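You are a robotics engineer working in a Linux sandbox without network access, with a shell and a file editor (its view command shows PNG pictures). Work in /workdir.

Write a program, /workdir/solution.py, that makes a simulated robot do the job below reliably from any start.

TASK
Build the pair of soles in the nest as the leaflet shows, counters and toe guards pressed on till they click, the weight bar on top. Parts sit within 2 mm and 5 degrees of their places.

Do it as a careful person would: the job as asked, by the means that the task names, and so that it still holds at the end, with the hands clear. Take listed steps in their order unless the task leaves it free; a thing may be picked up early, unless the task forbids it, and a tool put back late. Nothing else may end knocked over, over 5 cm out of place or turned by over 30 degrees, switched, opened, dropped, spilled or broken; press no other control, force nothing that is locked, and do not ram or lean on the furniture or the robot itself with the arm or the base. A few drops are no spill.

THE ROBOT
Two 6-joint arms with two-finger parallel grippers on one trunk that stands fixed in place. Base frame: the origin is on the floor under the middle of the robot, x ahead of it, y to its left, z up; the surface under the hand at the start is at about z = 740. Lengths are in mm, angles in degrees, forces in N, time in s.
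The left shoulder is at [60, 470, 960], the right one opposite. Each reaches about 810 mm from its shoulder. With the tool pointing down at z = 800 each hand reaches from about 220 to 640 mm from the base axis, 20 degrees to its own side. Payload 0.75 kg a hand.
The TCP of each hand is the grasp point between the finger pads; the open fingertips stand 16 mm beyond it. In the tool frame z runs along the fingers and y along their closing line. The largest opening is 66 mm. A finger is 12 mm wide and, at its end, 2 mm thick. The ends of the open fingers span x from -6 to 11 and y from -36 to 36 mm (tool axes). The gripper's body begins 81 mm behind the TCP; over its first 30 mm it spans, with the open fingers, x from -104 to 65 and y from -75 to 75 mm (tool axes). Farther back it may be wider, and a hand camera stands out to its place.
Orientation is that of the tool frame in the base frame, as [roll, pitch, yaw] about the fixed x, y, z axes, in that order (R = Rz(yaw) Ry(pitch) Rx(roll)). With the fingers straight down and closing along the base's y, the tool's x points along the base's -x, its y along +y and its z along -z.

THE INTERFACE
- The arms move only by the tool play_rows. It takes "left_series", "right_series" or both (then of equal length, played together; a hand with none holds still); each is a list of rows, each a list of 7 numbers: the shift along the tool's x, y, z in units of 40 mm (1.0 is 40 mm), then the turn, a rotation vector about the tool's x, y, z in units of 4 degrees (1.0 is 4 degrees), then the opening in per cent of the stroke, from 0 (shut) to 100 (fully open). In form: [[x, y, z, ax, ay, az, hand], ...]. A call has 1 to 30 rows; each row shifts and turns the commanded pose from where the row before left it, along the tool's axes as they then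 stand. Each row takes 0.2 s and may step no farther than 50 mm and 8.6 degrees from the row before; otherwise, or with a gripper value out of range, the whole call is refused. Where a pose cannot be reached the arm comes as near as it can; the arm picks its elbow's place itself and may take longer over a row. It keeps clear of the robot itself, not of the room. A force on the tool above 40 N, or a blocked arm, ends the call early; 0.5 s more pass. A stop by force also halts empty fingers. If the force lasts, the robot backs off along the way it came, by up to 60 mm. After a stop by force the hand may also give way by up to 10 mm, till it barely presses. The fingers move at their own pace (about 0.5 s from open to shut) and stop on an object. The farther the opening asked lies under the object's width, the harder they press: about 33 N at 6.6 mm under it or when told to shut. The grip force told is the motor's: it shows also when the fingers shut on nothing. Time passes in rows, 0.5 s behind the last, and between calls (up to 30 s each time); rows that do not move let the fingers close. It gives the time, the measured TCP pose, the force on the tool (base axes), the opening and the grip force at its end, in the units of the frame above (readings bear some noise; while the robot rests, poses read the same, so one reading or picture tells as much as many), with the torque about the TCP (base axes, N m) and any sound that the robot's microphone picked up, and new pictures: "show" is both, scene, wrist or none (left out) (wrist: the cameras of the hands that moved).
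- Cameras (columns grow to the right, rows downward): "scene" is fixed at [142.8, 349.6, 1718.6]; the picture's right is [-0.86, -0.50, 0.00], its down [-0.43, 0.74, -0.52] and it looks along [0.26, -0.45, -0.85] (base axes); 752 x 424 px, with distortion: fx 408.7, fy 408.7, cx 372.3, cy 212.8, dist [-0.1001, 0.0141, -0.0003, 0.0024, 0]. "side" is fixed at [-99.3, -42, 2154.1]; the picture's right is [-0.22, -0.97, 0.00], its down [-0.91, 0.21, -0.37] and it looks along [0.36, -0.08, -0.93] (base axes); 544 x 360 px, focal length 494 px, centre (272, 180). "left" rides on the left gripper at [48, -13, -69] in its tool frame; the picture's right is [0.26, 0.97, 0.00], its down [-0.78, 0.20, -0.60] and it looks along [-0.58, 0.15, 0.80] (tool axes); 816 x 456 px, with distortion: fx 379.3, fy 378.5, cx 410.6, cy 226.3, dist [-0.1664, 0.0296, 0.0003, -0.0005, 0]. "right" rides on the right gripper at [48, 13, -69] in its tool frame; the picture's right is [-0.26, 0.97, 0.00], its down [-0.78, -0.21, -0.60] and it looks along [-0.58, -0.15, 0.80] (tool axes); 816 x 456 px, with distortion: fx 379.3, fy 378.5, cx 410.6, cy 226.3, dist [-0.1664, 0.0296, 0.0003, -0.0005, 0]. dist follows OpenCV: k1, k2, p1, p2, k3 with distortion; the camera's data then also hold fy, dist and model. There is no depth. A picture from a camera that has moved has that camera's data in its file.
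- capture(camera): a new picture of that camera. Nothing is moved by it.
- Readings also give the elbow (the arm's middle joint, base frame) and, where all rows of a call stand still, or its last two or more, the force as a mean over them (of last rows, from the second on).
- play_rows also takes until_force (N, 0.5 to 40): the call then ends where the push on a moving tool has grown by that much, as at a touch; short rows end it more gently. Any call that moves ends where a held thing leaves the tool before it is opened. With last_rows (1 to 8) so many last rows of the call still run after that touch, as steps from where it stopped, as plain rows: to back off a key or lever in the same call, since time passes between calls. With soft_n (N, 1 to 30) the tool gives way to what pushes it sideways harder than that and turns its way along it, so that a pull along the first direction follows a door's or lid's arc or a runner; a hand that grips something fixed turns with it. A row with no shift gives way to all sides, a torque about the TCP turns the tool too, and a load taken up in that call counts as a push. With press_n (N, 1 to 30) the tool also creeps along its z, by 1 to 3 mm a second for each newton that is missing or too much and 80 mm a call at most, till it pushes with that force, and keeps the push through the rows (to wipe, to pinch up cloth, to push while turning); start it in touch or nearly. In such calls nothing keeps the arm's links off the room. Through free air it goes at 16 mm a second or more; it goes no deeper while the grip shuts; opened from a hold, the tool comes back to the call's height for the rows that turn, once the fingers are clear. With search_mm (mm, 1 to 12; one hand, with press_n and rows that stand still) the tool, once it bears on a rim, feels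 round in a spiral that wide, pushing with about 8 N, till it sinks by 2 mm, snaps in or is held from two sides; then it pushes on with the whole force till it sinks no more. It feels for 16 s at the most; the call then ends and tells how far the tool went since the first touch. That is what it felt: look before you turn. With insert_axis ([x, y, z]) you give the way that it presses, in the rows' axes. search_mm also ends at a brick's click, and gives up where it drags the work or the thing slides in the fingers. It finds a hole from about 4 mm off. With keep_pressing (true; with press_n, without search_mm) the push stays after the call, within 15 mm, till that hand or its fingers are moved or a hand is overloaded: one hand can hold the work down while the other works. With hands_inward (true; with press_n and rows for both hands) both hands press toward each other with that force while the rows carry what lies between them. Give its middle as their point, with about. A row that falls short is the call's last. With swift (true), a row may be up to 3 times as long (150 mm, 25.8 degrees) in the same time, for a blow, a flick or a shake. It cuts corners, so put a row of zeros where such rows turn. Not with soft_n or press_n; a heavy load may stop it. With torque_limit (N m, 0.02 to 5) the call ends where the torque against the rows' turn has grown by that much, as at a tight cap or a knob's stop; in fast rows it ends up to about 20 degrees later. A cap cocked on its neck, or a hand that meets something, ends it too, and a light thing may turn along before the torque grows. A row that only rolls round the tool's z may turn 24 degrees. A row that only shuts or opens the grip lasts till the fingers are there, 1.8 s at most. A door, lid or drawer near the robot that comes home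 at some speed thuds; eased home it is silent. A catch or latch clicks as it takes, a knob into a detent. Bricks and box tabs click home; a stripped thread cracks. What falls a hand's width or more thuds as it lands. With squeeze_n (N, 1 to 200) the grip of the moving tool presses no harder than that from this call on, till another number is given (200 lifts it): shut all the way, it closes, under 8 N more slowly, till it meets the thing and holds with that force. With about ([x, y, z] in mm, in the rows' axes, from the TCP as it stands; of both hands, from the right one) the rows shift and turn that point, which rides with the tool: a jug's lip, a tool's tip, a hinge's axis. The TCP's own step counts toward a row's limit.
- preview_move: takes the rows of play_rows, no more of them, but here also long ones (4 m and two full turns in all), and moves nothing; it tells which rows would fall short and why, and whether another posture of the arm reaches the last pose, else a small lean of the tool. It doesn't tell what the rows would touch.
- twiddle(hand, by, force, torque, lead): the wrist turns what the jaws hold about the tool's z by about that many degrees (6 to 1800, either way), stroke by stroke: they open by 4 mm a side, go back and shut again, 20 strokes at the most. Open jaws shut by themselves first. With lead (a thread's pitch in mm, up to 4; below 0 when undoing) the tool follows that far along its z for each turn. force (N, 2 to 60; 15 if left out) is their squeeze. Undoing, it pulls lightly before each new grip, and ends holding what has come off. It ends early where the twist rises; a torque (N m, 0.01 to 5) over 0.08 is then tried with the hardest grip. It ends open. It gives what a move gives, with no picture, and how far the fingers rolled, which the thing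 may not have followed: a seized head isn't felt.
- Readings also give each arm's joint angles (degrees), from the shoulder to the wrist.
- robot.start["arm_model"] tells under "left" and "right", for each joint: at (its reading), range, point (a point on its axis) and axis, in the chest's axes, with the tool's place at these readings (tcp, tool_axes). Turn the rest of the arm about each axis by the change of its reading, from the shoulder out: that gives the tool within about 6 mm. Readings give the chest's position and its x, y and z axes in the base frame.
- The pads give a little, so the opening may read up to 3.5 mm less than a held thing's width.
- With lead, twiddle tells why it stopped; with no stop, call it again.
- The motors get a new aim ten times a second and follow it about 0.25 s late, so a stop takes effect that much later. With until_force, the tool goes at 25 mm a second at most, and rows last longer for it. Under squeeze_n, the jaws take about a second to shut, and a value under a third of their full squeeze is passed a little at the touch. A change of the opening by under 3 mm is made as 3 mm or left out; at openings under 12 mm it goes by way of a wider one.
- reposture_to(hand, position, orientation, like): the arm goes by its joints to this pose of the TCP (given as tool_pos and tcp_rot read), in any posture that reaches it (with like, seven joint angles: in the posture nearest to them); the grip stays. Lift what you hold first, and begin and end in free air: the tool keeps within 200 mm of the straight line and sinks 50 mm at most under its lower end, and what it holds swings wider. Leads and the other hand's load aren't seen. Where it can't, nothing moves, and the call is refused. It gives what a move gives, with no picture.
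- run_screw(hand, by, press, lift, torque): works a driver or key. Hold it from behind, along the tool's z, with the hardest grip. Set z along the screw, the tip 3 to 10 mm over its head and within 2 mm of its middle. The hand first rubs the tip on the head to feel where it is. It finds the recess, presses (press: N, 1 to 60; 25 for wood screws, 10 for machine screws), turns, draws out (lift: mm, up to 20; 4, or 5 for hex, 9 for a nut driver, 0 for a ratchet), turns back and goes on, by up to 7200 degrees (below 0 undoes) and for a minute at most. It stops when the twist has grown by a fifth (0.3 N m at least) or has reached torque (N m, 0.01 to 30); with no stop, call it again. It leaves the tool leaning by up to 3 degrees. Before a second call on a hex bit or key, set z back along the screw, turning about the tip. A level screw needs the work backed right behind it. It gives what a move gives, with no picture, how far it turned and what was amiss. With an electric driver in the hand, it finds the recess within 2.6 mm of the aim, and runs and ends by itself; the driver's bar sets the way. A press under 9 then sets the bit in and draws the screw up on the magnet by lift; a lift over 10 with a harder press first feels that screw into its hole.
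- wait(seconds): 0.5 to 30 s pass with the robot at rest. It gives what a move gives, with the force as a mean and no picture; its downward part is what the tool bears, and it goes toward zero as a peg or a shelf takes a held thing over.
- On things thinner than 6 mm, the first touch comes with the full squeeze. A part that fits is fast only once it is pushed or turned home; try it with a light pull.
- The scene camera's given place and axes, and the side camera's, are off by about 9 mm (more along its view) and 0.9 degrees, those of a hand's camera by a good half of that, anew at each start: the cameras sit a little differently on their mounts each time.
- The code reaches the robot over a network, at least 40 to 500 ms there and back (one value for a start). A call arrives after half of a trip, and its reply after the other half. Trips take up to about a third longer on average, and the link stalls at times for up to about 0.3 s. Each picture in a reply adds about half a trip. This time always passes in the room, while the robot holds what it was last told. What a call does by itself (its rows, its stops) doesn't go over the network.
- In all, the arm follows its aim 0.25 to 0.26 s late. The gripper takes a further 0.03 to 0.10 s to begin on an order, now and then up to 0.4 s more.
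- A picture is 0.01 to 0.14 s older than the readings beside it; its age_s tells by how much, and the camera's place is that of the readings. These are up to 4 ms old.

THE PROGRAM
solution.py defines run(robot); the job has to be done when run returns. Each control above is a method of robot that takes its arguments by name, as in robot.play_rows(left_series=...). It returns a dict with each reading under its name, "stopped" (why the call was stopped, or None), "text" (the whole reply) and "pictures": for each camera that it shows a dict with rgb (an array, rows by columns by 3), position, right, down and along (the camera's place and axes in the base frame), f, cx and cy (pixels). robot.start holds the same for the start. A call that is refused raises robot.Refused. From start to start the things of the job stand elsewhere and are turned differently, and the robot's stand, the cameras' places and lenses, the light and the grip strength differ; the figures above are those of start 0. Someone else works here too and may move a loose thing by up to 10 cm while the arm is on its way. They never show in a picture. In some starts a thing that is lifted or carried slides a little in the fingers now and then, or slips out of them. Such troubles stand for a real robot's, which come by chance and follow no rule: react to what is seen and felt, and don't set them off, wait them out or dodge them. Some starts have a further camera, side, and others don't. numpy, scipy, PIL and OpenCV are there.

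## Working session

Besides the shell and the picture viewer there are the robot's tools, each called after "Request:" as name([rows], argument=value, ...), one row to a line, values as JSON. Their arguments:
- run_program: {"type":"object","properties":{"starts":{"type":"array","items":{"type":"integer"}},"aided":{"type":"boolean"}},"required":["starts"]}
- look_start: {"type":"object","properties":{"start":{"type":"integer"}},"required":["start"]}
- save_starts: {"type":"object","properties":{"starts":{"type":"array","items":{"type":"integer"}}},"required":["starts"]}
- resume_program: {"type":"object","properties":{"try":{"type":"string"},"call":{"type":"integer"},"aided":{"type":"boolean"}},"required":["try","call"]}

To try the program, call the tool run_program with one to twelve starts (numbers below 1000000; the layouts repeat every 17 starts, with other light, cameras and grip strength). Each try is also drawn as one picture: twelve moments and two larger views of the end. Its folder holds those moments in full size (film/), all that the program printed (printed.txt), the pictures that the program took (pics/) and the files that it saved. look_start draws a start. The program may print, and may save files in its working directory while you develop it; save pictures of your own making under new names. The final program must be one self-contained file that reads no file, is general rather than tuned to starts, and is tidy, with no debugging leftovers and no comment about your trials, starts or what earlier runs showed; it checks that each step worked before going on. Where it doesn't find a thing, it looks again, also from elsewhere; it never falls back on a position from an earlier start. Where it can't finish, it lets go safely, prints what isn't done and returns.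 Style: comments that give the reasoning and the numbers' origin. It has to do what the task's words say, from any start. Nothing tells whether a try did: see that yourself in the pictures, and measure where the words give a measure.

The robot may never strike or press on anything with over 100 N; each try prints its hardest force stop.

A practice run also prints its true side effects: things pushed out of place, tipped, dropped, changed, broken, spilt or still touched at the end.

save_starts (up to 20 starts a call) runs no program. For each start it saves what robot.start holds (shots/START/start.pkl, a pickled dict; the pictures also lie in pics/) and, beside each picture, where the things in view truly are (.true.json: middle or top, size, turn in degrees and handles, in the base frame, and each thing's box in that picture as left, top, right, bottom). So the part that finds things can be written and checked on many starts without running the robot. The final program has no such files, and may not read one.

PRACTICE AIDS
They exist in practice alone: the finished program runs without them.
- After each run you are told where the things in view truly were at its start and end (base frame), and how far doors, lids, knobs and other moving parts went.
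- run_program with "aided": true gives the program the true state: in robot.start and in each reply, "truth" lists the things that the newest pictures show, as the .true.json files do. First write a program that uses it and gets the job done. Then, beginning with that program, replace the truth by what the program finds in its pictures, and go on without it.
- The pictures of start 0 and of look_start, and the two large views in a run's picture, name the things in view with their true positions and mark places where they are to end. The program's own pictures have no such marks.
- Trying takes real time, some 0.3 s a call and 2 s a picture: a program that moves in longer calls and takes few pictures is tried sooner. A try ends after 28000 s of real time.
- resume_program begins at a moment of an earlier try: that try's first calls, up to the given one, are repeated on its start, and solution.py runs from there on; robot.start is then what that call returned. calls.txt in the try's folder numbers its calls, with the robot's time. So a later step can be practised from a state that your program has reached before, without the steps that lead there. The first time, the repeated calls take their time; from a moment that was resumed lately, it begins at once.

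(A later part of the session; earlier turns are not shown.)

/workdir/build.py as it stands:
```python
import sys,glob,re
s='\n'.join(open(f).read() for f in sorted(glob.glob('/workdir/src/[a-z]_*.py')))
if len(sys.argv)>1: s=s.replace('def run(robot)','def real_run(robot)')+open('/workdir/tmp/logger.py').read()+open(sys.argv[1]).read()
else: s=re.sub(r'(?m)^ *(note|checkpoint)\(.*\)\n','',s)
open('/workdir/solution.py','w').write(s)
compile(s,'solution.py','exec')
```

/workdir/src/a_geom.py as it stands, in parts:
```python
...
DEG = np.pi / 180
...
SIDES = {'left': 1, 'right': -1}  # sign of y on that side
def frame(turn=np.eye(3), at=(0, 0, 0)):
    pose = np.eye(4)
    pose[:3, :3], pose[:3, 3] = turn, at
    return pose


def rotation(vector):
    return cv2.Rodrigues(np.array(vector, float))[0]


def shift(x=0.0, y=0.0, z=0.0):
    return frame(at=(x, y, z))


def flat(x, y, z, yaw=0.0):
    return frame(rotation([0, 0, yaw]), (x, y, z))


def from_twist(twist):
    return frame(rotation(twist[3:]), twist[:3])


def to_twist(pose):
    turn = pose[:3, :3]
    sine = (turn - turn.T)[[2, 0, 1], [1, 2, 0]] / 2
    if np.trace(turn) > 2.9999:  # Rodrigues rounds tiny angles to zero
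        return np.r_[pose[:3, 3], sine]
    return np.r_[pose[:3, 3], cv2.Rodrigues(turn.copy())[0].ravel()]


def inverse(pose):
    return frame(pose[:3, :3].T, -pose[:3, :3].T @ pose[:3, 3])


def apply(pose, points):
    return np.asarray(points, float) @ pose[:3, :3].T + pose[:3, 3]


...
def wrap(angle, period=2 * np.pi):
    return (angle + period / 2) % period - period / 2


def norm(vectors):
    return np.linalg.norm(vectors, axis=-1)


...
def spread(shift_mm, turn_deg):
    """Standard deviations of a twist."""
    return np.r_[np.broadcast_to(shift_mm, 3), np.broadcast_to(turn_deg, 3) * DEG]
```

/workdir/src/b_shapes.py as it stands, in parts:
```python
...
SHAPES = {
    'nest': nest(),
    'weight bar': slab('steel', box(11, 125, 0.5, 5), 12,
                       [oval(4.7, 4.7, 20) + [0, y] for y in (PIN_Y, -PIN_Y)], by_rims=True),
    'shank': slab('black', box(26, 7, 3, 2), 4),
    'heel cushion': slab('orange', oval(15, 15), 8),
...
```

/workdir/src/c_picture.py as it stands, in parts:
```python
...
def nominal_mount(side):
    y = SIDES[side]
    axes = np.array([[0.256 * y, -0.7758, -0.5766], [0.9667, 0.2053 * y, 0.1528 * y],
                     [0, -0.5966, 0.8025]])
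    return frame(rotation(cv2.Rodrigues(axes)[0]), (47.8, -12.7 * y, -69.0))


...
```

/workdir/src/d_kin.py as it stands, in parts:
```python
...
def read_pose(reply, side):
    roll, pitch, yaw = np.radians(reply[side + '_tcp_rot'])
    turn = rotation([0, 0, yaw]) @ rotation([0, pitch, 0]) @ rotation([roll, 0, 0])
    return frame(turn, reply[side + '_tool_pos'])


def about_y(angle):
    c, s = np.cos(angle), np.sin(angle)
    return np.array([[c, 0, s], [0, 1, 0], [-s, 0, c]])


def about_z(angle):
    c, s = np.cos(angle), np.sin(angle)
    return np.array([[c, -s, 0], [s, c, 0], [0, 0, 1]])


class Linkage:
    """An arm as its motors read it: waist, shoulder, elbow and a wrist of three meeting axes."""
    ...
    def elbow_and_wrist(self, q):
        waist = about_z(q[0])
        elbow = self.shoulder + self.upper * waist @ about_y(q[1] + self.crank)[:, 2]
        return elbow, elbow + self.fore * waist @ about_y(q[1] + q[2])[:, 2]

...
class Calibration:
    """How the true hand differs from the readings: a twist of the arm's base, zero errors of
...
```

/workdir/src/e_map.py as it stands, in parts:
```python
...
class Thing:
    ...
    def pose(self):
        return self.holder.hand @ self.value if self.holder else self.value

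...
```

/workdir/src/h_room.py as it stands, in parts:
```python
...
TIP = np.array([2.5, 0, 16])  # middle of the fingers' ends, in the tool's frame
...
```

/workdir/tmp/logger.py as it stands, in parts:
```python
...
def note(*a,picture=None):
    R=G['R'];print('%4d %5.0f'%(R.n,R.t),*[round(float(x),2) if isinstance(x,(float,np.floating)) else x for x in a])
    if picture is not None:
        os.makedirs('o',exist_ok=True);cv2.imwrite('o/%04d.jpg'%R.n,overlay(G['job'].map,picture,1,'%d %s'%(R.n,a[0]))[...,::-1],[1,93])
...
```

```bash
cd /workdir; cp -r src tmp/src_v1; cat > src/f_arm.py <<'E'

# ---------------------------------------------------------------- an arm

STROKE = 66.0
DOWN = np.diag([-1.0, 1, -1])


class Setback(Exception):
    """A step did not work out; the part is looked for and tried anew."""


def hand_pose(at, heading=0.0, pitch=0.0):
    """The hand with its fingers down, closing along a level line, and leaning about that line.

    At heading 0 the camera looks ahead, and a positive pitch points the fingers ahead too.
    """
    return frame(about_z(heading) @ DOWN @ about_y(-pitch), at)


def heading_of(hand):
    return np.arctan2(-hand[0, 1], hand[1, 1])


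def raised(pose, height):
    return shift(z=height) @ pose


class Arm:
    """Moves one arm through poses of the map, and takes its pictures.

    Friction leaves the joints short of what they are sent, the shoulder by 2 degrees more going up
    than coming down. So every exact move ends with a descent, what is left there is kept as the
    joints' bias, and on the way up the shoulder is sent ahead by its lag.
    """

    # Measured per joint: the swing that frees it from sticking, how its stops then scatter,
    # and its spring in N mm per radian.
    SWING = np.array([0.65, 0, 1.0, 1.3, 1.3, 2.0]) * DEG
    SCATTER = np.array([0.09, 0, 0.17, 0.15, 0.18, 0.22]) * DEG
    SPRING = np.array([43, 265, 227, 12, 45, 10]) * 1000.0

    def __init__(self, robot, side):
        self.robot, self.side, self.linkage = robot, side, Linkage(robot.start, side)
        self.calibration = Calibration(self.linkage)
        self.mount, self.balance = nominal_mount(side), np.ones(3, 'f4')
        self.grip = STROKE  # the opening last asked for
        self.bias, self.after_swing = np.zeros(6), self.SCATTER.copy()
        self.read(robot.start)
        self.aim = self.sent = self.joints
        self.command = self.reading

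    def read(self, reply):
        self.reading, self.reply = read_pose(reply, self.side), reply
        self.joints = self.linkage.solve(self.reading)
        self.opening, self.squeeze = reply[self.side + '_width'], reply[self.side + '_grasp_force']
        self.push = reply[self.side + '_force'][2]

    def trust_reading(self):
        """Takes the place where the free hand has come to rest as the one it was aimed at."""
        self.aim, self.bias = self.joints, np.clip(self.sent - self.joints, -2 * DEG, 2 * DEG)

    @property
    def hand(self):
        return self.calibration.hand(self.joints)

    def bearing(self, hand):
        return np.arctan2(*(hand[:3, 3] - self.linkage.shoulder)[1::-1])

    def solve(self, hand, spare=8 * DEG):
        """The joints for a pose, or None unless each has some range to spare.

        A nearly straight elbow is avoided too, since the arm can't correct outward from there.
        """
        joints = self.calibration.joints(hand)
        if (joints is None or joints[2] - self.linkage.crank < min(5 * spare, 20 * DEG)
                or (joints < self.linkage.low + spare).any()
                or (joints > self.linkage.high - spare).any()):
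            return None
        return joints

    def slopes(self, joints, points):
        """How these points of the hand move with each joint: (joint, point, xyz) in mm per radian."""
        here = apply(self.calibration.hand(joints), points)
        return np.array([apply(self.calibration.hand(joints + step), points) - here
                         for step in np.eye(6) / 1e4]) * 1e4

    def give(self, joints, force):
        """How far the joints' springs must be wound for the fingertips to push straight down."""
        return -force * self.slopes(joints, TIP[None])[:, 0, 2] / self.SPRING

    def between(self, start, end, pace):
        """Poses along a straight line, at most pace mm and 7.5 degrees apart.

        The hand turns the way round that the wrist's range allows, and a held part stays level.
        """
        first, last_ = (self.bearing(p) + wrap(heading_of(p) - self.bearing(p)) for p in (start, end))
        lean = about_z(-first) @ start[:3, :3]
        change = to_twist(frame(lean.T @ about_z(-last_) @ end[:3, :3]))[3:]
        way = end[:3, 3] - start[:3, 3]
        count = int(max(norm(way) / pace, np.hypot(last_ - first, norm(change)) / (7.5 * DEG))) + 1
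        return [frame(about_z(first + t * (last_ - first)) @ lean @ rotation(t * change),
                      start[:3, 3] + t * way) for t in np.arange(1, count + 1) / count]

    def line(self, hands, pace=36):
        """Poses from the present aim through these ones."""
        corners = [self.calibration.hand(self.aim), *hands]
        return [pose for a, b in zip(corners, corners[1:]) for pose in self.between(a, b, pace)]

    def lag(self, joints):
        """How far the shoulder stays behind on the way up; it grows with the arm's leverage."""
        wrist = self.linkage.elbow_and_wrist(joints)[1] - self.linkage.shoulder
        return np.array([0, 1, 0, 0, 0, 0]) * np.interp(norm(wrist[:2]), (250, 600), (0.7, 1.8)) * DEG

    def send(self, targets, grip=None, show=False, **options):
        """Sends the joints through these targets, a row or more each."""
        self.grip = self.grip if grip is None else grip
        rows = []
        for self.sent in targets:
            goal = self.linkage.pose(self.sent)
            whole = to_twist(inverse(self.command) @ goal)
            for left in range(int(max(norm(whole[:3]) / 49, norm(whole[3:]) / (8.5 * DEG))) + 1, 0, -1):
                step = to_twist(inverse(self.command) @ goal) / left
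                self.command = self.command @ from_twist(step)
                step = step / spread(40, 4) * (abs(step) > 1e-9)
                rows.append([*map(float, step), min(100.0, float(100 * self.grip / STROKE))])
        for first in range(0, len(rows), 30):
            pictured = {'show': 'wrist'} if show and first + 30 >= len(rows) else {}
            self.read(self.robot.play_rows(**{self.side + '_series': rows[first:first + 30]},
                                           **pictured, **options))
            if self.reply['stopped'] or 'out of reach' in self.reply['text']:
                self.aim = self.sent = self.joints  # the robot now commands the measured pose
                self.command = self.reading
                raise Setback(self.reply['stopped'] or 'the arm fell short')

    def play(self, travel=(), descent=(), **options):
        """Goes through the poses of travel and then down through those of descent."""
        aims = [self.solve(hand, 0.0) for hand in (*travel, *descent)]
        if any(aim is None for aim in aims):
            raise Setback('a pose is out of reach')
        self.send([aim + self.bias - self.lag(aim) * (k < len(travel))
                   for k, aim in enumerate(aims)], **options)
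        self.aim = aims[-1]

    def set_grip(self, opening, **options):
        self.send([self.sent], opening, **options)

    def move(self, *hands, **options):
        """Moves through free air."""
        self.play(self.line(hands), **options)

    def land(self, *hands, drop=20, **options):
        """Moves through free air, and comes down on the last pose from drop mm above it."""
        self.play(self.line([*hands[:-1], raised(hands[-1], drop)]),
                  [raised(hands[-1], drop * share) for share in (0.8, 0.45, 0.15, 0, 0)], **options)
        self.trust_reading()

    def lower(self, goal, **options):
        """Comes straight down from a landing, 4 mm a row."""
        self.play(descent=self.line([goal], 4) + [goal], **options)

    def dip(self, level):
        """Lowers the TCP to a level by the shoulder alone, which adds no sideways scatter.

        Gives whether it got there. 4 mm sent and not gone are a push of some 5 N.
        """
        start, slope = self.sent, self.slopes(self.joints, np.zeros((1, 3)))[1, 0, 2]
        most = self.hand[2, 3] - level + 4
        for _ in range(6):
            high, used = self.hand[2, 3] - level, (start - self.sent)[1] * slope
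            if high < 0.6 or used > most - 0.1:
                break
            step = min(max(0.85 * high, 0.8), most - used)
            self.send([self.sent - np.eye(6)[1] * step / slope] * 2)
            note('   dip', self.hand[2, 3] - level, self.push)
        self.aim = self.sent - self.bias
        return self.hand[2, 3] - level < 0.6

    def true_up(self, goal, points, height, tolerance, dipping=False):
        """Brings these points of the hand over where the goal has them, about height mm up.

        A landing scatters by a mm or two, and a joint that is sent a small step either sticks or
        jumps. So a joint is swung back and forth instead, anew until it stops well, and the
        others are left alone, since each one that moves adds its scatter. With dipping, the aim
        allows for the slant of the dip that follows.
        """
        wanted = apply(goal, points)
        for attempt in range(14):
            error, slopes = wanted - apply(self.hand, points), self.slopes(self.joints, points)
            spare = -error[:, 2].max() - height
            down = slopes[1] / -slopes[1, :, 2].mean()  # per mm that the shoulder lowers them
            dip = 0.7 * spare if spare > 1.0 else 0.0
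            error = (error - down * (-error[:, 2].mean() if dipping else dip)) * [1, 1, 0]
            miss = norm(error).max()
            note('   servo', error.mean(0)[:2], miss, spare)
            if spare < -1.2 or miss > 4 + norm(points - points.mean(0)).max() / 50:
                self.land(raised(goal, height + 2), drop=14)
                continue
            close = miss < tolerance + 0.03 * attempt
            if close and not dip:
                return
            change = np.zeros(6) if close else self.fewest_joints(slopes, error)
            swung = change != 0
            target = np.where(swung, self.joints + change + self.after_swing, self.sent)
            target[1] -= dip / slopes[1, :, 2].mean()
            self.send([target - self.SWING * swung, target])
            self.after_swing += 0.4 * swung * (target - self.joints - self.after_swing)
            self.trust_reading()
        raise Setback('the hand does not settle')

    def fewest_joints(self, slopes, error):
        """The change of those few joints that leave the least error, their own scatter included."""
        slopes = (slopes * [1, 1, 0.4]).reshape(6, -1).T  # a change of height matters less
        options = []
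        for count in (1, 2, 3):
            for chosen in map(list, itertools.combinations((0, 2, 3, 4, 5), count)):
                # A hand that tilts by a degree counts like an error of 0.3 mm.
                rows = np.vstack([slopes[:, chosen], np.eye(count) * 17 * len(error) ** 0.5])
                wanted = np.r_[error.ravel(), np.zeros(count)]
                change = np.zeros(6)
                change[chosen] = np.linalg.lstsq(rows, wanted, rcond=None)[0]
                options.append((((rows @ change[chosen] - wanted) ** 2).sum()
                                + ((slopes * self.SCATTER)[:, chosen] ** 2).sum() / 2, change))
        return min(options, key=lambda option: option[0])[1]

    def press(self, most, until=None):
        """Pushes straight down, 5 N harder each time, till a sound is heard, and eases off again.

        Gives whether it was heard.
        """
        start, give, heard = self.sent, self.give(self.joints, 1.0), False
        for force in np.arange(10, most + 1, 5):
            self.send([start + give * (force - 2.5), start + give * force])
            heard = until is not None and f'heard: {until}' in self.reply['text']
            note('   press', force, self.reply[self.side + '_force'], self.hand[:3, 3], heard)
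            if heard or self.push > 31:  # the robot stops at 40 N
                break
        self.send([start + give * force / 2, start - self.lag(self.joints) / 2])
        return heard

    def snapshot(self):
        """The newest picture with the readings that go with it."""
        pictures = self.reply.get('pictures') or {}
        if self.side not in pictures:
            pictures = self.robot.capture(camera=self.side)['pictures']
        return pictures[self.side]['rgb'], self.joints, self.opening
E
cat > tmp/x9.py <<'E'
def main(robot):
    arms={s:Arm(robot,s) for s in SIDES};rng=np.random.default_rng(int(abs(robot.start['left_tool_pos'][0])*10))
    for s,a in arms.items(): a.move(raised(a.hand,max(0,1000-a.hand[2,3])),hand_pose((330,500*SIDES[s],1000)))
    for s,a in arms.items():
        n=0
        while n<8:
            kind=['side pad','right midsole','ball pad','shank'][n%4]
            g=hand_pose((rng.uniform(290,430),rng.uniform(-200,100),850),rng.choice([0,0,90,-90,45,180])*DEG if n%4!=1 else 0,rng.choice([0,0,10,-10,20,-20])*DEG)
            if a.solve(g) is None or a.solve(raised(g,60)) is None: continue
            held=inverse(g)@flat(*apply(g,TIP)-[0,0,4],heading_of(g))@shift(20*(n%4==1));n+=1
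            pts=apply(held,SHAPES[kind].outline) if kind!='side pad' else held[None,:3,3]
            a.land(raised(g,18),grip=20);note(kind,s,g[:3,3],np.degrees(a.joints).round(),(a.hand-g)[:3,3]-[0,0,18]);a.land(raised(g,4),drop=14)
            try: a.true_up(g,pts,1.6,.45)
            except Setback as e: note('FAIL',e)
            h=a.hand;a.set_grip(31);note('  release',(a.hand-h)[:3,3],a.after_swing/DEG,a.bias/DEG)
            a.move(raised(a.hand,50))
        a.move(hand_pose((330,500*SIDES[s],1000)))
E
python build.py tmp/x9.py
```

```text
(no output)
```

Request:
run_program(starts=[1,2])

```text
start 1: the program ran to its end; ended at 303 s after 197 calls; force stops 0; side effects: none; picture: runs/017_start1/film.png
truly, at the start (base frame, mm): left outsole middle [294.0, 102.0, 745.0], turned -85.0 degrees; left midsole middle [289.0, 202.0, 747.0], turned -89.0 degrees; heel cushion middle [285.0, 405.0, 744.0], turned 44.0 degrees; ball pad middle [405.0, 412.0, 744.0], turned 168.0 degrees; side pad middle [564.0, 299.0, 744.0], turned 109.0 degrees; shank middle [680.0, 178.0, 742.0], turned 97.0 degrees; left insole middle [308.0, 301.0, 752.0], turned -92.0 degrees; right outsole middle [340.0, -307.0, 745.0], turned -96.0 degrees; right midsole middle [282.0, -419.0, 747.0], turned -92.0 degrees; heel cushion middle [524.0, -215.0, 744.0], turned 38.0 degrees; ball pad middle [614.0, -384.0, 744.0], turned 32.0 degrees; side pad middle [438.0, -426.0, 744.0], turned -95.0 degrees; shank middle [503.0, -482.0, 744.0], turned -14.0 degrees; right insole middle [280.0, -525.0, 752.0], turned -89.0 degrees; weight bar middle [467.0, -86.0, 746.0], turned -90.0 degrees; left heel counter middle [499.0, 370.0, 757.0], turned 121.0 degrees
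truly, at the end (base frame, mm): left outsole middle [294.0, 102.0, 745.0], turned -85.0 degrees; left midsole middle [289.0, 202.0, 747.0], turned -89.0 degrees; heel cushion middle [285.0, 405.0, 744.0], turned 44.0 degrees; ball pad middle [405.0, 412.0, 744.0], turned 168.0 degrees; side pad middle [564.0, 299.0, 744.0], turned 109.0 degrees; shank middle [680.0, 178.0, 742.0], turned 97.0 degrees; left insole middle [308.0, 301.0, 752.0], turned -92.0 degrees; right outsole middle [340.0, -307.0, 745.0], turned -96.0 degrees; right midsole middle [282.0, -419.0, 747.0], turned -92.0 degrees; heel cushion middle [524.0, -215.0, 744.0], turned 38.0 degrees; ball pad middle [614.0, -384.0, 744.0], turned 32.0 degrees; side pad middle [438.0, -426.0, 744.0], turned -95.0 degrees; shank middle [503.0, -482.0, 744.0], turned -14.0 degrees; right insole middle [280.0, -525.0, 752.0], turned -89.0 degrees; weight bar middle [467.0, -86.0, 746.0], turned -90.0 degrees; left heel counter middle [499.0, 370.0, 757.0], turned 121.0 degrees

start 2: the program ran to its end; ended at 313 s after 176 calls; force stops 0; side effects: none; picture: runs/017_start2/film.png
truly, at the start (base frame, mm): left outsole middle [368.0, 104.0, 745.0], turned -78.0 degrees; left midsole middle [359.0, 221.0, 747.0], turned -95.0 degrees; heel cushion middle [621.0, 342.0, 744.0], turned 2.0 degrees; ball pad middle [577.0, 89.0, 744.0], turned 71.0 degrees; side pad middle [662.0, 150.0, 744.0], turned 7.0 degrees; shank middle [317.0, 369.0, 742.0], turned 77.0 degrees; left insole middle [343.0, 313.0, 752.0], turned -90.0 degrees; right outsole middle [332.0, -317.0, 745.0], turned -99.0 degrees; right midsole middle [327.0, -429.0, 747.0], turned -91.0 degrees; heel cushion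 middle [609.0, -442.0, 744.0], turned -138.0 degrees; ball pad middle [475.0, -418.0, 744.0], turned -166.0 degrees; side pad middle [518.0, -414.0, 744.0], turned 105.0 degrees; shank middle [591.0, -236.0, 742.0], turned 99.0 degrees; right insole middle [338.0, -524.0, 752.0], turned -94.0 degrees; weight bar middle [515.0, -159.0, 746.0], turned -92.0 degrees; left heel counter middle [732.0, 164.0, 757.0], turned -174.0 degrees
truly, at the end (base frame, mm): left outsole middle [368.0, 104.0, 745.0], turned -78.0 degrees; left midsole middle [359.0, 221.0, 747.0], turned -95.0 degrees; heel cushion middle [621.0, 342.0, 744.0], turned 2.0 degrees; ball pad middle [577.0, 89.0, 744.0], turned 71.0 degrees; side pad middle [662.0, 150.0, 744.0], turned 7.0 degrees; shank middle [317.0, 369.0, 742.0], turned 77.0 degrees; left insole middle [343.0, 313.0, 752.0], turned -90.0 degrees; right outsole middle [332.0, -317.0, 745.0], turned -99.0 degrees; right midsole middle [327.0, -429.0, 747.0], turned -91.0 degrees; heel cushion middle [609.0, -442.0, 744.0], turned -138.0 degrees; ball pad middle [475.0, -418.0, 744.0], turned -166.0 degrees; side pad middle [518.0, -414.0, 744.0], turned 105.0 degrees; shank middle [591.0, -236.0, 742.0], turned 99.0 degrees; right insole middle [338.0, -524.0, 752.0], turned -94.0 degrees; weight bar middle [515.0, -159.0, 746.0], turned -92.0 degrees; left heel counter middle [732.0, 164.0, 757.0], turned -174.0 degrees
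```

```bash
cd /workdir; cat runs/017_start1/out.txt | cut -c1-170; grep -c servo runs/017_start*/out.txt; grep "release\|FAIL" runs/017_start2/out.txt | cut -c1-50
```

```text
   3    12 side pad left [364.26  31.68 850.  ] [-55.  41.  63.  -0.  75. 125.] [2.64 0.32 8.7 ]
   4    14    servo [0.92 0.19] 0.94 2.41
   5    15    servo [ 0.69 -1.33] 1.49 -1.99
   6    17    servo [0.83 0.64] 1.05 0.89
   7    18    servo [-0.27  0.11] 0.29 0.9
   8    19   release [ 0.1 -0.  -0.1] [0.09 0.   0.17 0.06 0.18 0.33] [-0.    0.47  0.1   0.04 -0.15  0.31]
  10    27 right midsole left [326.14  52.23 850.  ] [-51.  43.  63. -15.  87. -48.] [ 0.86 -1.63  2.6 ]
  11    29    servo [ 0.3  -1.11] 1.2 2.06
  12    30    servo [ 0.47 -0.16] 0.76 1.22
  13    31    servo [ 0.24 -1.3 ] 1.82 0.14
  14    32    servo [ 0.67 -1.17] 1.55 -0.85
  15    34    servo [-0.33 -0.03] 0.52 -1.3
  16    35    servo [ 0.01 -0.73] 0.91 0.96
  17    36    servo [ 1.3  -0.39] 1.38 0.06
  18    38    servo [ 0.3  -0.24] 0.61 -1.08
  19    39   release [-0.4  1.3 -1. ] [0.09 0.   0.17 0.2  0.15 0.23] [-0.11  0.36  0.09  0.21  0.23  0.06]
  21    44 ball pad left [380.31  65.74 850.  ] [ -56.   52.   45.   11.   99. -146.] [-1.61 -1.34  3.7 ]
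  22    46    servo [ 0.37 -1.67] 1.71 2.35
  23    47    servo [-0.12  0.41] 0.46 -1.98
  24    49    servo [-0.69 -1.55] 1.73 2.72
  25    50    servo [ 1.59 -1.2 ] 2.06 0.44
  26    52    servo [ 0.35 -0.93] 1.02 -1.88
  27    53    servo [ 0.4 -2.3] 2.41 0.82
  28    54    servo [ 1.11 -0.9 ] 1.58 -1.51
  29    56    servo [ 0.88 -1.  ] 1.44 4.52
  30    58    servo [ 0.52 -0.9 ] 1.14 0.9
  31    59    servo [0.2  0.14] 0.3 0.7
  32    60   release [ 0.2  0.2 -0. ] [0.09 0.   0.17 0.29 0.27 0.39] [ 0.01  0.21 -0.03  0.25  0.33  0.44]
  34    64 shank left [350.57 -97.24 850.  ] [ -60.   55.   40.  -10.   68. -147.] [2.73 0.54 6.5 ]
  35    65    servo [-0.69 -1.62] 1.78 1.58
  36    66    servo [-0.27 -1.34] 1.37 -2.21
  37    68    servo [ 0.55 -2.2 ] 2.28 1.82
  38    70    servo [ 1.58 -2.96] 3.42 -2.61
  39    71    servo [ 0.28 -1.23] 1.28 -0.55
  40    73    servo [ 0.08 -1.33] 1.35 0.25
  41    74    servo [ 0.84 -0.4 ] 0.96 0.89
  42    75    servo [-0.22 -0.5 ] 0.57 0.21
  43    76   release [-0.3  2.3 -3.3] [ 0.09  0.    0.17  0.06 -0.09  0.39] [-0.05 -0.24  0.93  0.06 -0.13  0.23]
  45    81 side pad left [317.26  18.1  850.  ] [-60.  38.  69.   0.  73. -61.] [-0.26  2.2   3.4 ]
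  46    83    servo [ 0.63 -1.44] 1.57 4.59
  47    84    servo [-0.01  0.9 ] 0.9 -2.01
  48    86    servo [ 0.36 -0.02] 0.36 5.31
  49    87    servo [ 0.08 -0.13] 0.15 3.01
  50    88    servo [-0.    0.15] 0.15 2.01
  51    90    servo [ 0.63 -0.66] 0.92 -3.38
  52    92    servo [-0.11 -0.07] 0.13 -1.49
  53    93    servo [ 0.09 -0.7 ] 0.71 -0.7
  54    94    servo [ 0.49 -0.22] 0.54 -1.4
  55    96    servo [ 1.33 -1.3 ] 1.86 6.11
  56    98    servo [ 0.1  -1.27] 1.27 4.5
  57    99    servo [ 1.   -0.84] 1.3 2.4
  58   100    servo [ 1.16 -0.41] 1.23 -1.29
  59   102    servo [-1.41 -0.54] 1.51 2.39
  60   103 FAIL the hand does not settle
  61   104   release [-0.4  0.  -0.3] [0.09 0.   0.17 0.06 0.14 0.48] [-0.06  0.43  0.27 -0.05 -0.09  0.61]
  63   107 right midsole left [367.81  60.44 850.  ] [-53.  37.  72.  -0.  72. -53.] [-1.61 -1.84  2.7 ]
  64   109    servo [ 0.43 -0.79] 1.06 2.51
  65   110    servo [ 0.14 -1.53] 1.7 -2.21
  66   112    servo [-1.14  0.13] 1.21 2.1
  67   113    servo [0.68 1.04] 1.39 0.88
  68   114    servo [ 0.38 -0.63] 0.89 0.39
  69   115    servo [-0.39 -0.43] 0.88 0.51
  70   116    servo [ 1.93 -1.1 ] 2.43 -1.27
  71   118    servo [-1.23 -1.76] 2.58 -0.02
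  72   120    servo [ 0.95 -0.16] 1.04 -1.1
  73   121    servo [-0.02 -0.36] 0.7 -0.81
  74   122   release [ 0.3  0.5 -0.1] [0.09 0.   0.17 0.31 0.29 0.36] [-0.17  0.38 -0.16  0.32  0.28  0.11]
  76   125 ball pad left [358.46  52.43 850.  ] [-54.  37.  71.   0.  72. -55.] [ 1.04 -1.13  6.  ]
  77   127    servo [ 1.29 -0.82] 1.53 2.53
  78   128    servo [ 1.5  -3.23] 3.68 -1.03
  79   129    servo [-0.24  0.26] 0.43 -2.21
  80   131    servo [ 1.37 -2.26] 2.76 0.44
  81   132    servo [ 0.36 -1.01] 1.14 0.23
  82   133    servo [ 0.06 -0.23] 0.27 0.06
  83   134   release [-0.3  0.1 -0.2] [0.09 0.   0.17 0.22 0.28 0.36] [ 0.01  0.51 -0.12  0.08  0.22  0.41]
  85   137 shank left [374.8   90.43 850.  ] [-54.  29.  85.   9.  60. -58.] [-0.4  -1.33  3.8 ]
  86   139    servo [-0.63 -0.81] 1.06 2.59
  87   140    servo [1.11 0.23] 1.23 -0.3
  88   141    servo [ 0.24 -0.64] 0.9 -0.19
  89   143    servo [-0.43 -0.54] 0.7 -1.1
  90   144    servo [ 1.44 -0.97] 1.78 -1.72
  91   146    servo [-1.39 -1.85] 2.4 1.4
  92   147    servo [ 0.2  -0.51] 0.65 0.36
  93   148    servo [-0.13 -1.04] 1.11 0.19
  94   149    servo [-0.77  0.06] 0.8 0.15
  95   150    servo [-0.27 -0.47] 0.59 -0.35
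  96   151   release [-0.4  0.2 -0.4] [0.09 0.   0.17 0.28 0.35 0.4 ] [-0.15  0.61 -0.13  0.12  0.46  0.55]
  99   160 side pad right [291.27 -81.74 850.  ] [58. 32. 81.  1. 77. 13.] [ 2.73 -0.16  4.6 ]
 100   162    servo [ 0.47 -0.23] 0.52 2.81
 101   163    servo [-2.99  2.66] 4.0 -1.57
 102   165    servo [ 1.42 -0.4 ] 1.48 -1.16
 103   166    servo [-0.9   1.13] 1.44 -1.48
 104   168    servo [0.9 1.3] 1.58 1.93
 105   169    servo [-0.26 -0.22] 0.35 1.38
 106   170    servo [-0.03  0.19] 0.19 1.2
 107   171    servo [0.06 0.67] 0.67 1.1
 108   172    servo [-0.61 -0.8 ] 1.01 0.37
 109   173    servo [0.07 0.81] 0.82 0.71
 110   174    servo [0.18 1.15] 1.16 0.52
 111   175    servo [-0.91  0.49] 1.03 -0.01
 112   176    servo [0.37 0.81] 0.89 0.01
 113   178    servo [-0.02  0.14] 0.15 0.0
 114   179   release [-0.3  0.  -0.1] [ 0.09  0.    0.17  0.89  0.09 -0.11] [-0.04  0.13  0.1   0.84  0.01 -0.21]
 116   183 right midsole right [ 385.99 -106.98  850.  ] [51. 28. 87. -9. 59. 56.] [0.91 2.08 4.7 ]
 117   185    servo [1.3  0.72] 1.57 0.68
 118   186    servo [0.69 1.99] 2.3 -0.36
 119   187    servo [0.06 0.33] 0.54 -0.96
 120   188    servo [1.13 1.23] 1.72 -1.16
 121   190    servo [-0.18 -0.56] 0.74 -1.73
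 122   191    servo [1.6 1.7] 2.4 0.04
 123   192    servo [0.75 0.54] 1.17 1.1
 124   194    servo [ 0.86 -0.35] 1.02 0.6
 125   195    servo [-0.01  0.37] 0.61 0.92
 126   196   release [-1.2  0.4 -0.5] [ 0.09  0.    0.17  0.97  0.06 -0.36] [-0.09  0.18  0.12  1.01 -0.24 -0.41]
 128   199 ball pad right [ 387.94 -116.96  850.  ] [50. 27. 89. -8. 57. 54.] [-0.54  3.26  4.3 ]
 129   201    servo [-0.76  0.61] 0.98 1.68
 130   202    servo [0.58 0.37] 0.74 -0.33
 131   203    servo [ 0.34 -0.2 ] 0.44 -1.9
 132   205    servo [2.45 2.25] 3.33 -1.4
 133   207    servo [0.47 1.43] 1.51 2.56
 134   208    servo [0.42 0.12] 0.51 2.46
 135   209    servo [ 1.2  -0.21] 1.29 2.26
 136   210    servo [ 0.24 -0.66] 0.7 0.7
 137   211    servo [0.54 0.68] 0.87 -0.07
 138   212    servo [0.87 0.21] 0.91 -0.45
 139   213    servo [0.14 0.21] 0.29 -0.64
 140   215   release [ 0.   0.1 -0.2] [ 0.09  0.    0.17  0.88  0.05 -0.43] [-0.    0.22  0.29  0.82  0.   -0.1 ]
 142   219 shank right [310.32 -83.09 850.  ] [58. 22. 98. -3. 50. 15.] [ 0.08 -1.11  0.1 ]
 143   221    servo [ 0.4  -0.37] 0.58 4.85
 144   222    servo [-0.58  0.9 ] 1.23 -0.62
 145   223    servo [-0.8   0.23] 0.99 -0.92
 146   224    servo [-0.13  1.25] 1.4 -2.11
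 147   226    servo [1.45 0.2 ] 1.49 1.05
 148   227    servo [ 0.05 -0.04] 0.07 1.09
 149   228    servo [ 0.39 -0.02] 0.41 0.63
 150   229   release [-0.7 -1.1 -0.3] [ 0.09  0.    0.17  1.11  0.16 -0.43] [ 0.03  0.19  0.23  0.82  0.21 -0.28]
 152   234 side pad right [ 360.26 -198.59  850.  ] [ 42.  18. 104.   0.  58.  42.] [-1.66  1.39  3.6 ]
 153   235    servo [-0.78  0.06] 0.78 2.4
 154   236    servo [ 0.54 -0.18] 0.57 -0.58
 155   238    servo [ 1.51 -0.37] 1.55 -0.87
 156   239    servo [0.07 0.02] 0.07 -1.89
 157   241    servo [2.59 1.24] 2.87 1.73
 158   242    servo [ 0.46 -0.09] 0.47 1.6
 159   243    servo [ 0.95 -0.24] 0.98 1.31
 160   244    servo [0.3  0.48] 0.56 -0.2
 161   245   release [-1.9  0.6 -0.1] [ 0.09  0.    0.17  0.89  0.25 -0.33] [-0.08  0.48  0.24  0.95  0.22 -0.61]
 163   248 right midsole right [ 382.23 -146.47  850.  ] [45. 27. 89.  0. 64. 45.] [-0.53 -0.13  1.2 ]
 164   250    servo [0.45 1.28] 1.35 3.14
 165   252    servo [0.74 0.16] 0.76 -1.01
 166   253    servo [0.64 0.8 ] 1.02 -2.03
 167   254    servo [3.35 2.57] 4.24 -2.82
 168   256    servo [ 0.33 -0.81] 0.88 2.26
 169   258    servo [-0.  -1.9] 2.4 1.79
 170   259    servo [0.37 0.4 ] 0.54 0.24
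 171   261   release [-0.1  0.3 -0.4] [ 0.09  0.    0.17  0.76  0.11 -0.18] [ 0.02  0.22  0.22  0.73  0.   -0.17]
 173   266 ball pad right [341.07  18.71 850.  ] [ 56.  37.  74.  14.  53. 140.] [ 2.13 -0.21  0.9 ]
 174   268    servo [0.74 1.12] 1.36 1.67
 175   269    servo [ 0.71 -0.29] 0.82 0.63
 176   270    servo [0.83 2.8 ] 3.0 -2.58
 177   272    servo [ 1.   -0.49] 1.12 1.6
 178   273    servo [-0.6   0.34] 0.72 0.08
 179   274    servo [0.07 1.14] 1.17 -0.9
 180   276    servo [-1.46  0.01] 1.5 -0.22
 181   277    servo [0.88 0.57] 1.09 -0.79
 182   278    servo [ 0.31 -0.09] 0.45 -0.6
 183   279   release [ 0.  -0.1 -0.1] [ 0.09  0.    0.17  1.14  0.12 -0.21] [-0.02 -0.02 -0.04  1.04  0.13 -0.41]
 185   283 shank right [411.14  27.97 850.  ] [ 51.  47.  54.  14.  63. 136.] [-0.64  1.93  5.4 ]
 186   285    servo [-0.19  0.83] 0.87 3.92
 187   286    servo [1.74 2.13] 2.77 -5.16
 188   288    servo [ 0.04 -0.79] 0.81 -1.59
 189   290    servo [0.27 1.17] 1.23 -1.71
 190   292    servo [-0.56  0.97] 1.28 3.68
 191   293    servo [ 0.76 -0.06] 0.85 3.94
 192   294    servo [0.66 0.35] 0.87 3.76
 193   295    servo [ 1.74 -0.42] 1.94 3.7
 194   296    servo [0.34 0.41] 0.63 0.93
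 195   298   release [ 0.1  0.  -0.2] [0.09 0.   0.17 1.06 0.01 0.05] [ 0.05  0.1   0.26  1.06 -0.08  0.09]
cpu 0.634348307 sim 302.5
runs/017_start1/out.txt:144
runs/017_start2/out.txt:124
  11    25   release [-0.5  0.2 -0.2] [ 0.09  0.  
  22    44   release [ 0.7  0.7 -0.4] [ 0.09  0.  
  31    59   release [ 0.2  0.4 -0.4] [ 0.09  0.  
  38    72   release [-1.6  1.4 -0.9] [ 0.09  0.  
  47    87   release [0.  0.7 0.8] [ 0.09  0.    0
  58   105   release [-1.   1.7 -0.3] [ 0.09  0.  
  70   124   release [ 0.   0.2 -0.1] [ 0.09  0.  
  80   142   release [-0.4  0.8 -0.1] [0.09 0.   0
  92   166   release [-0.5 -1.4 -0.4] [0.09 0.   0
 107   191   release [-0.3 -0.2 -0.5] [ 0.09  0.  
 118   210   release [-0.6 -1.5 -2.1] [ 0.09  0.  
 128   227   release [-2.   0.1 -0.2] [ 0.09  0.  
 136   243   release [-0.2 -0.2 -0.3] [ 0.09  0.  
 147   265   release [0. 0. 0.] [ 0.09  0.    0.17
 157   282   release [-0.7  0.3 -0.8] [ 0.09  0.  
 174   308   release [-1.3 -0.4 -0.1] [ 0.09  0.  
```

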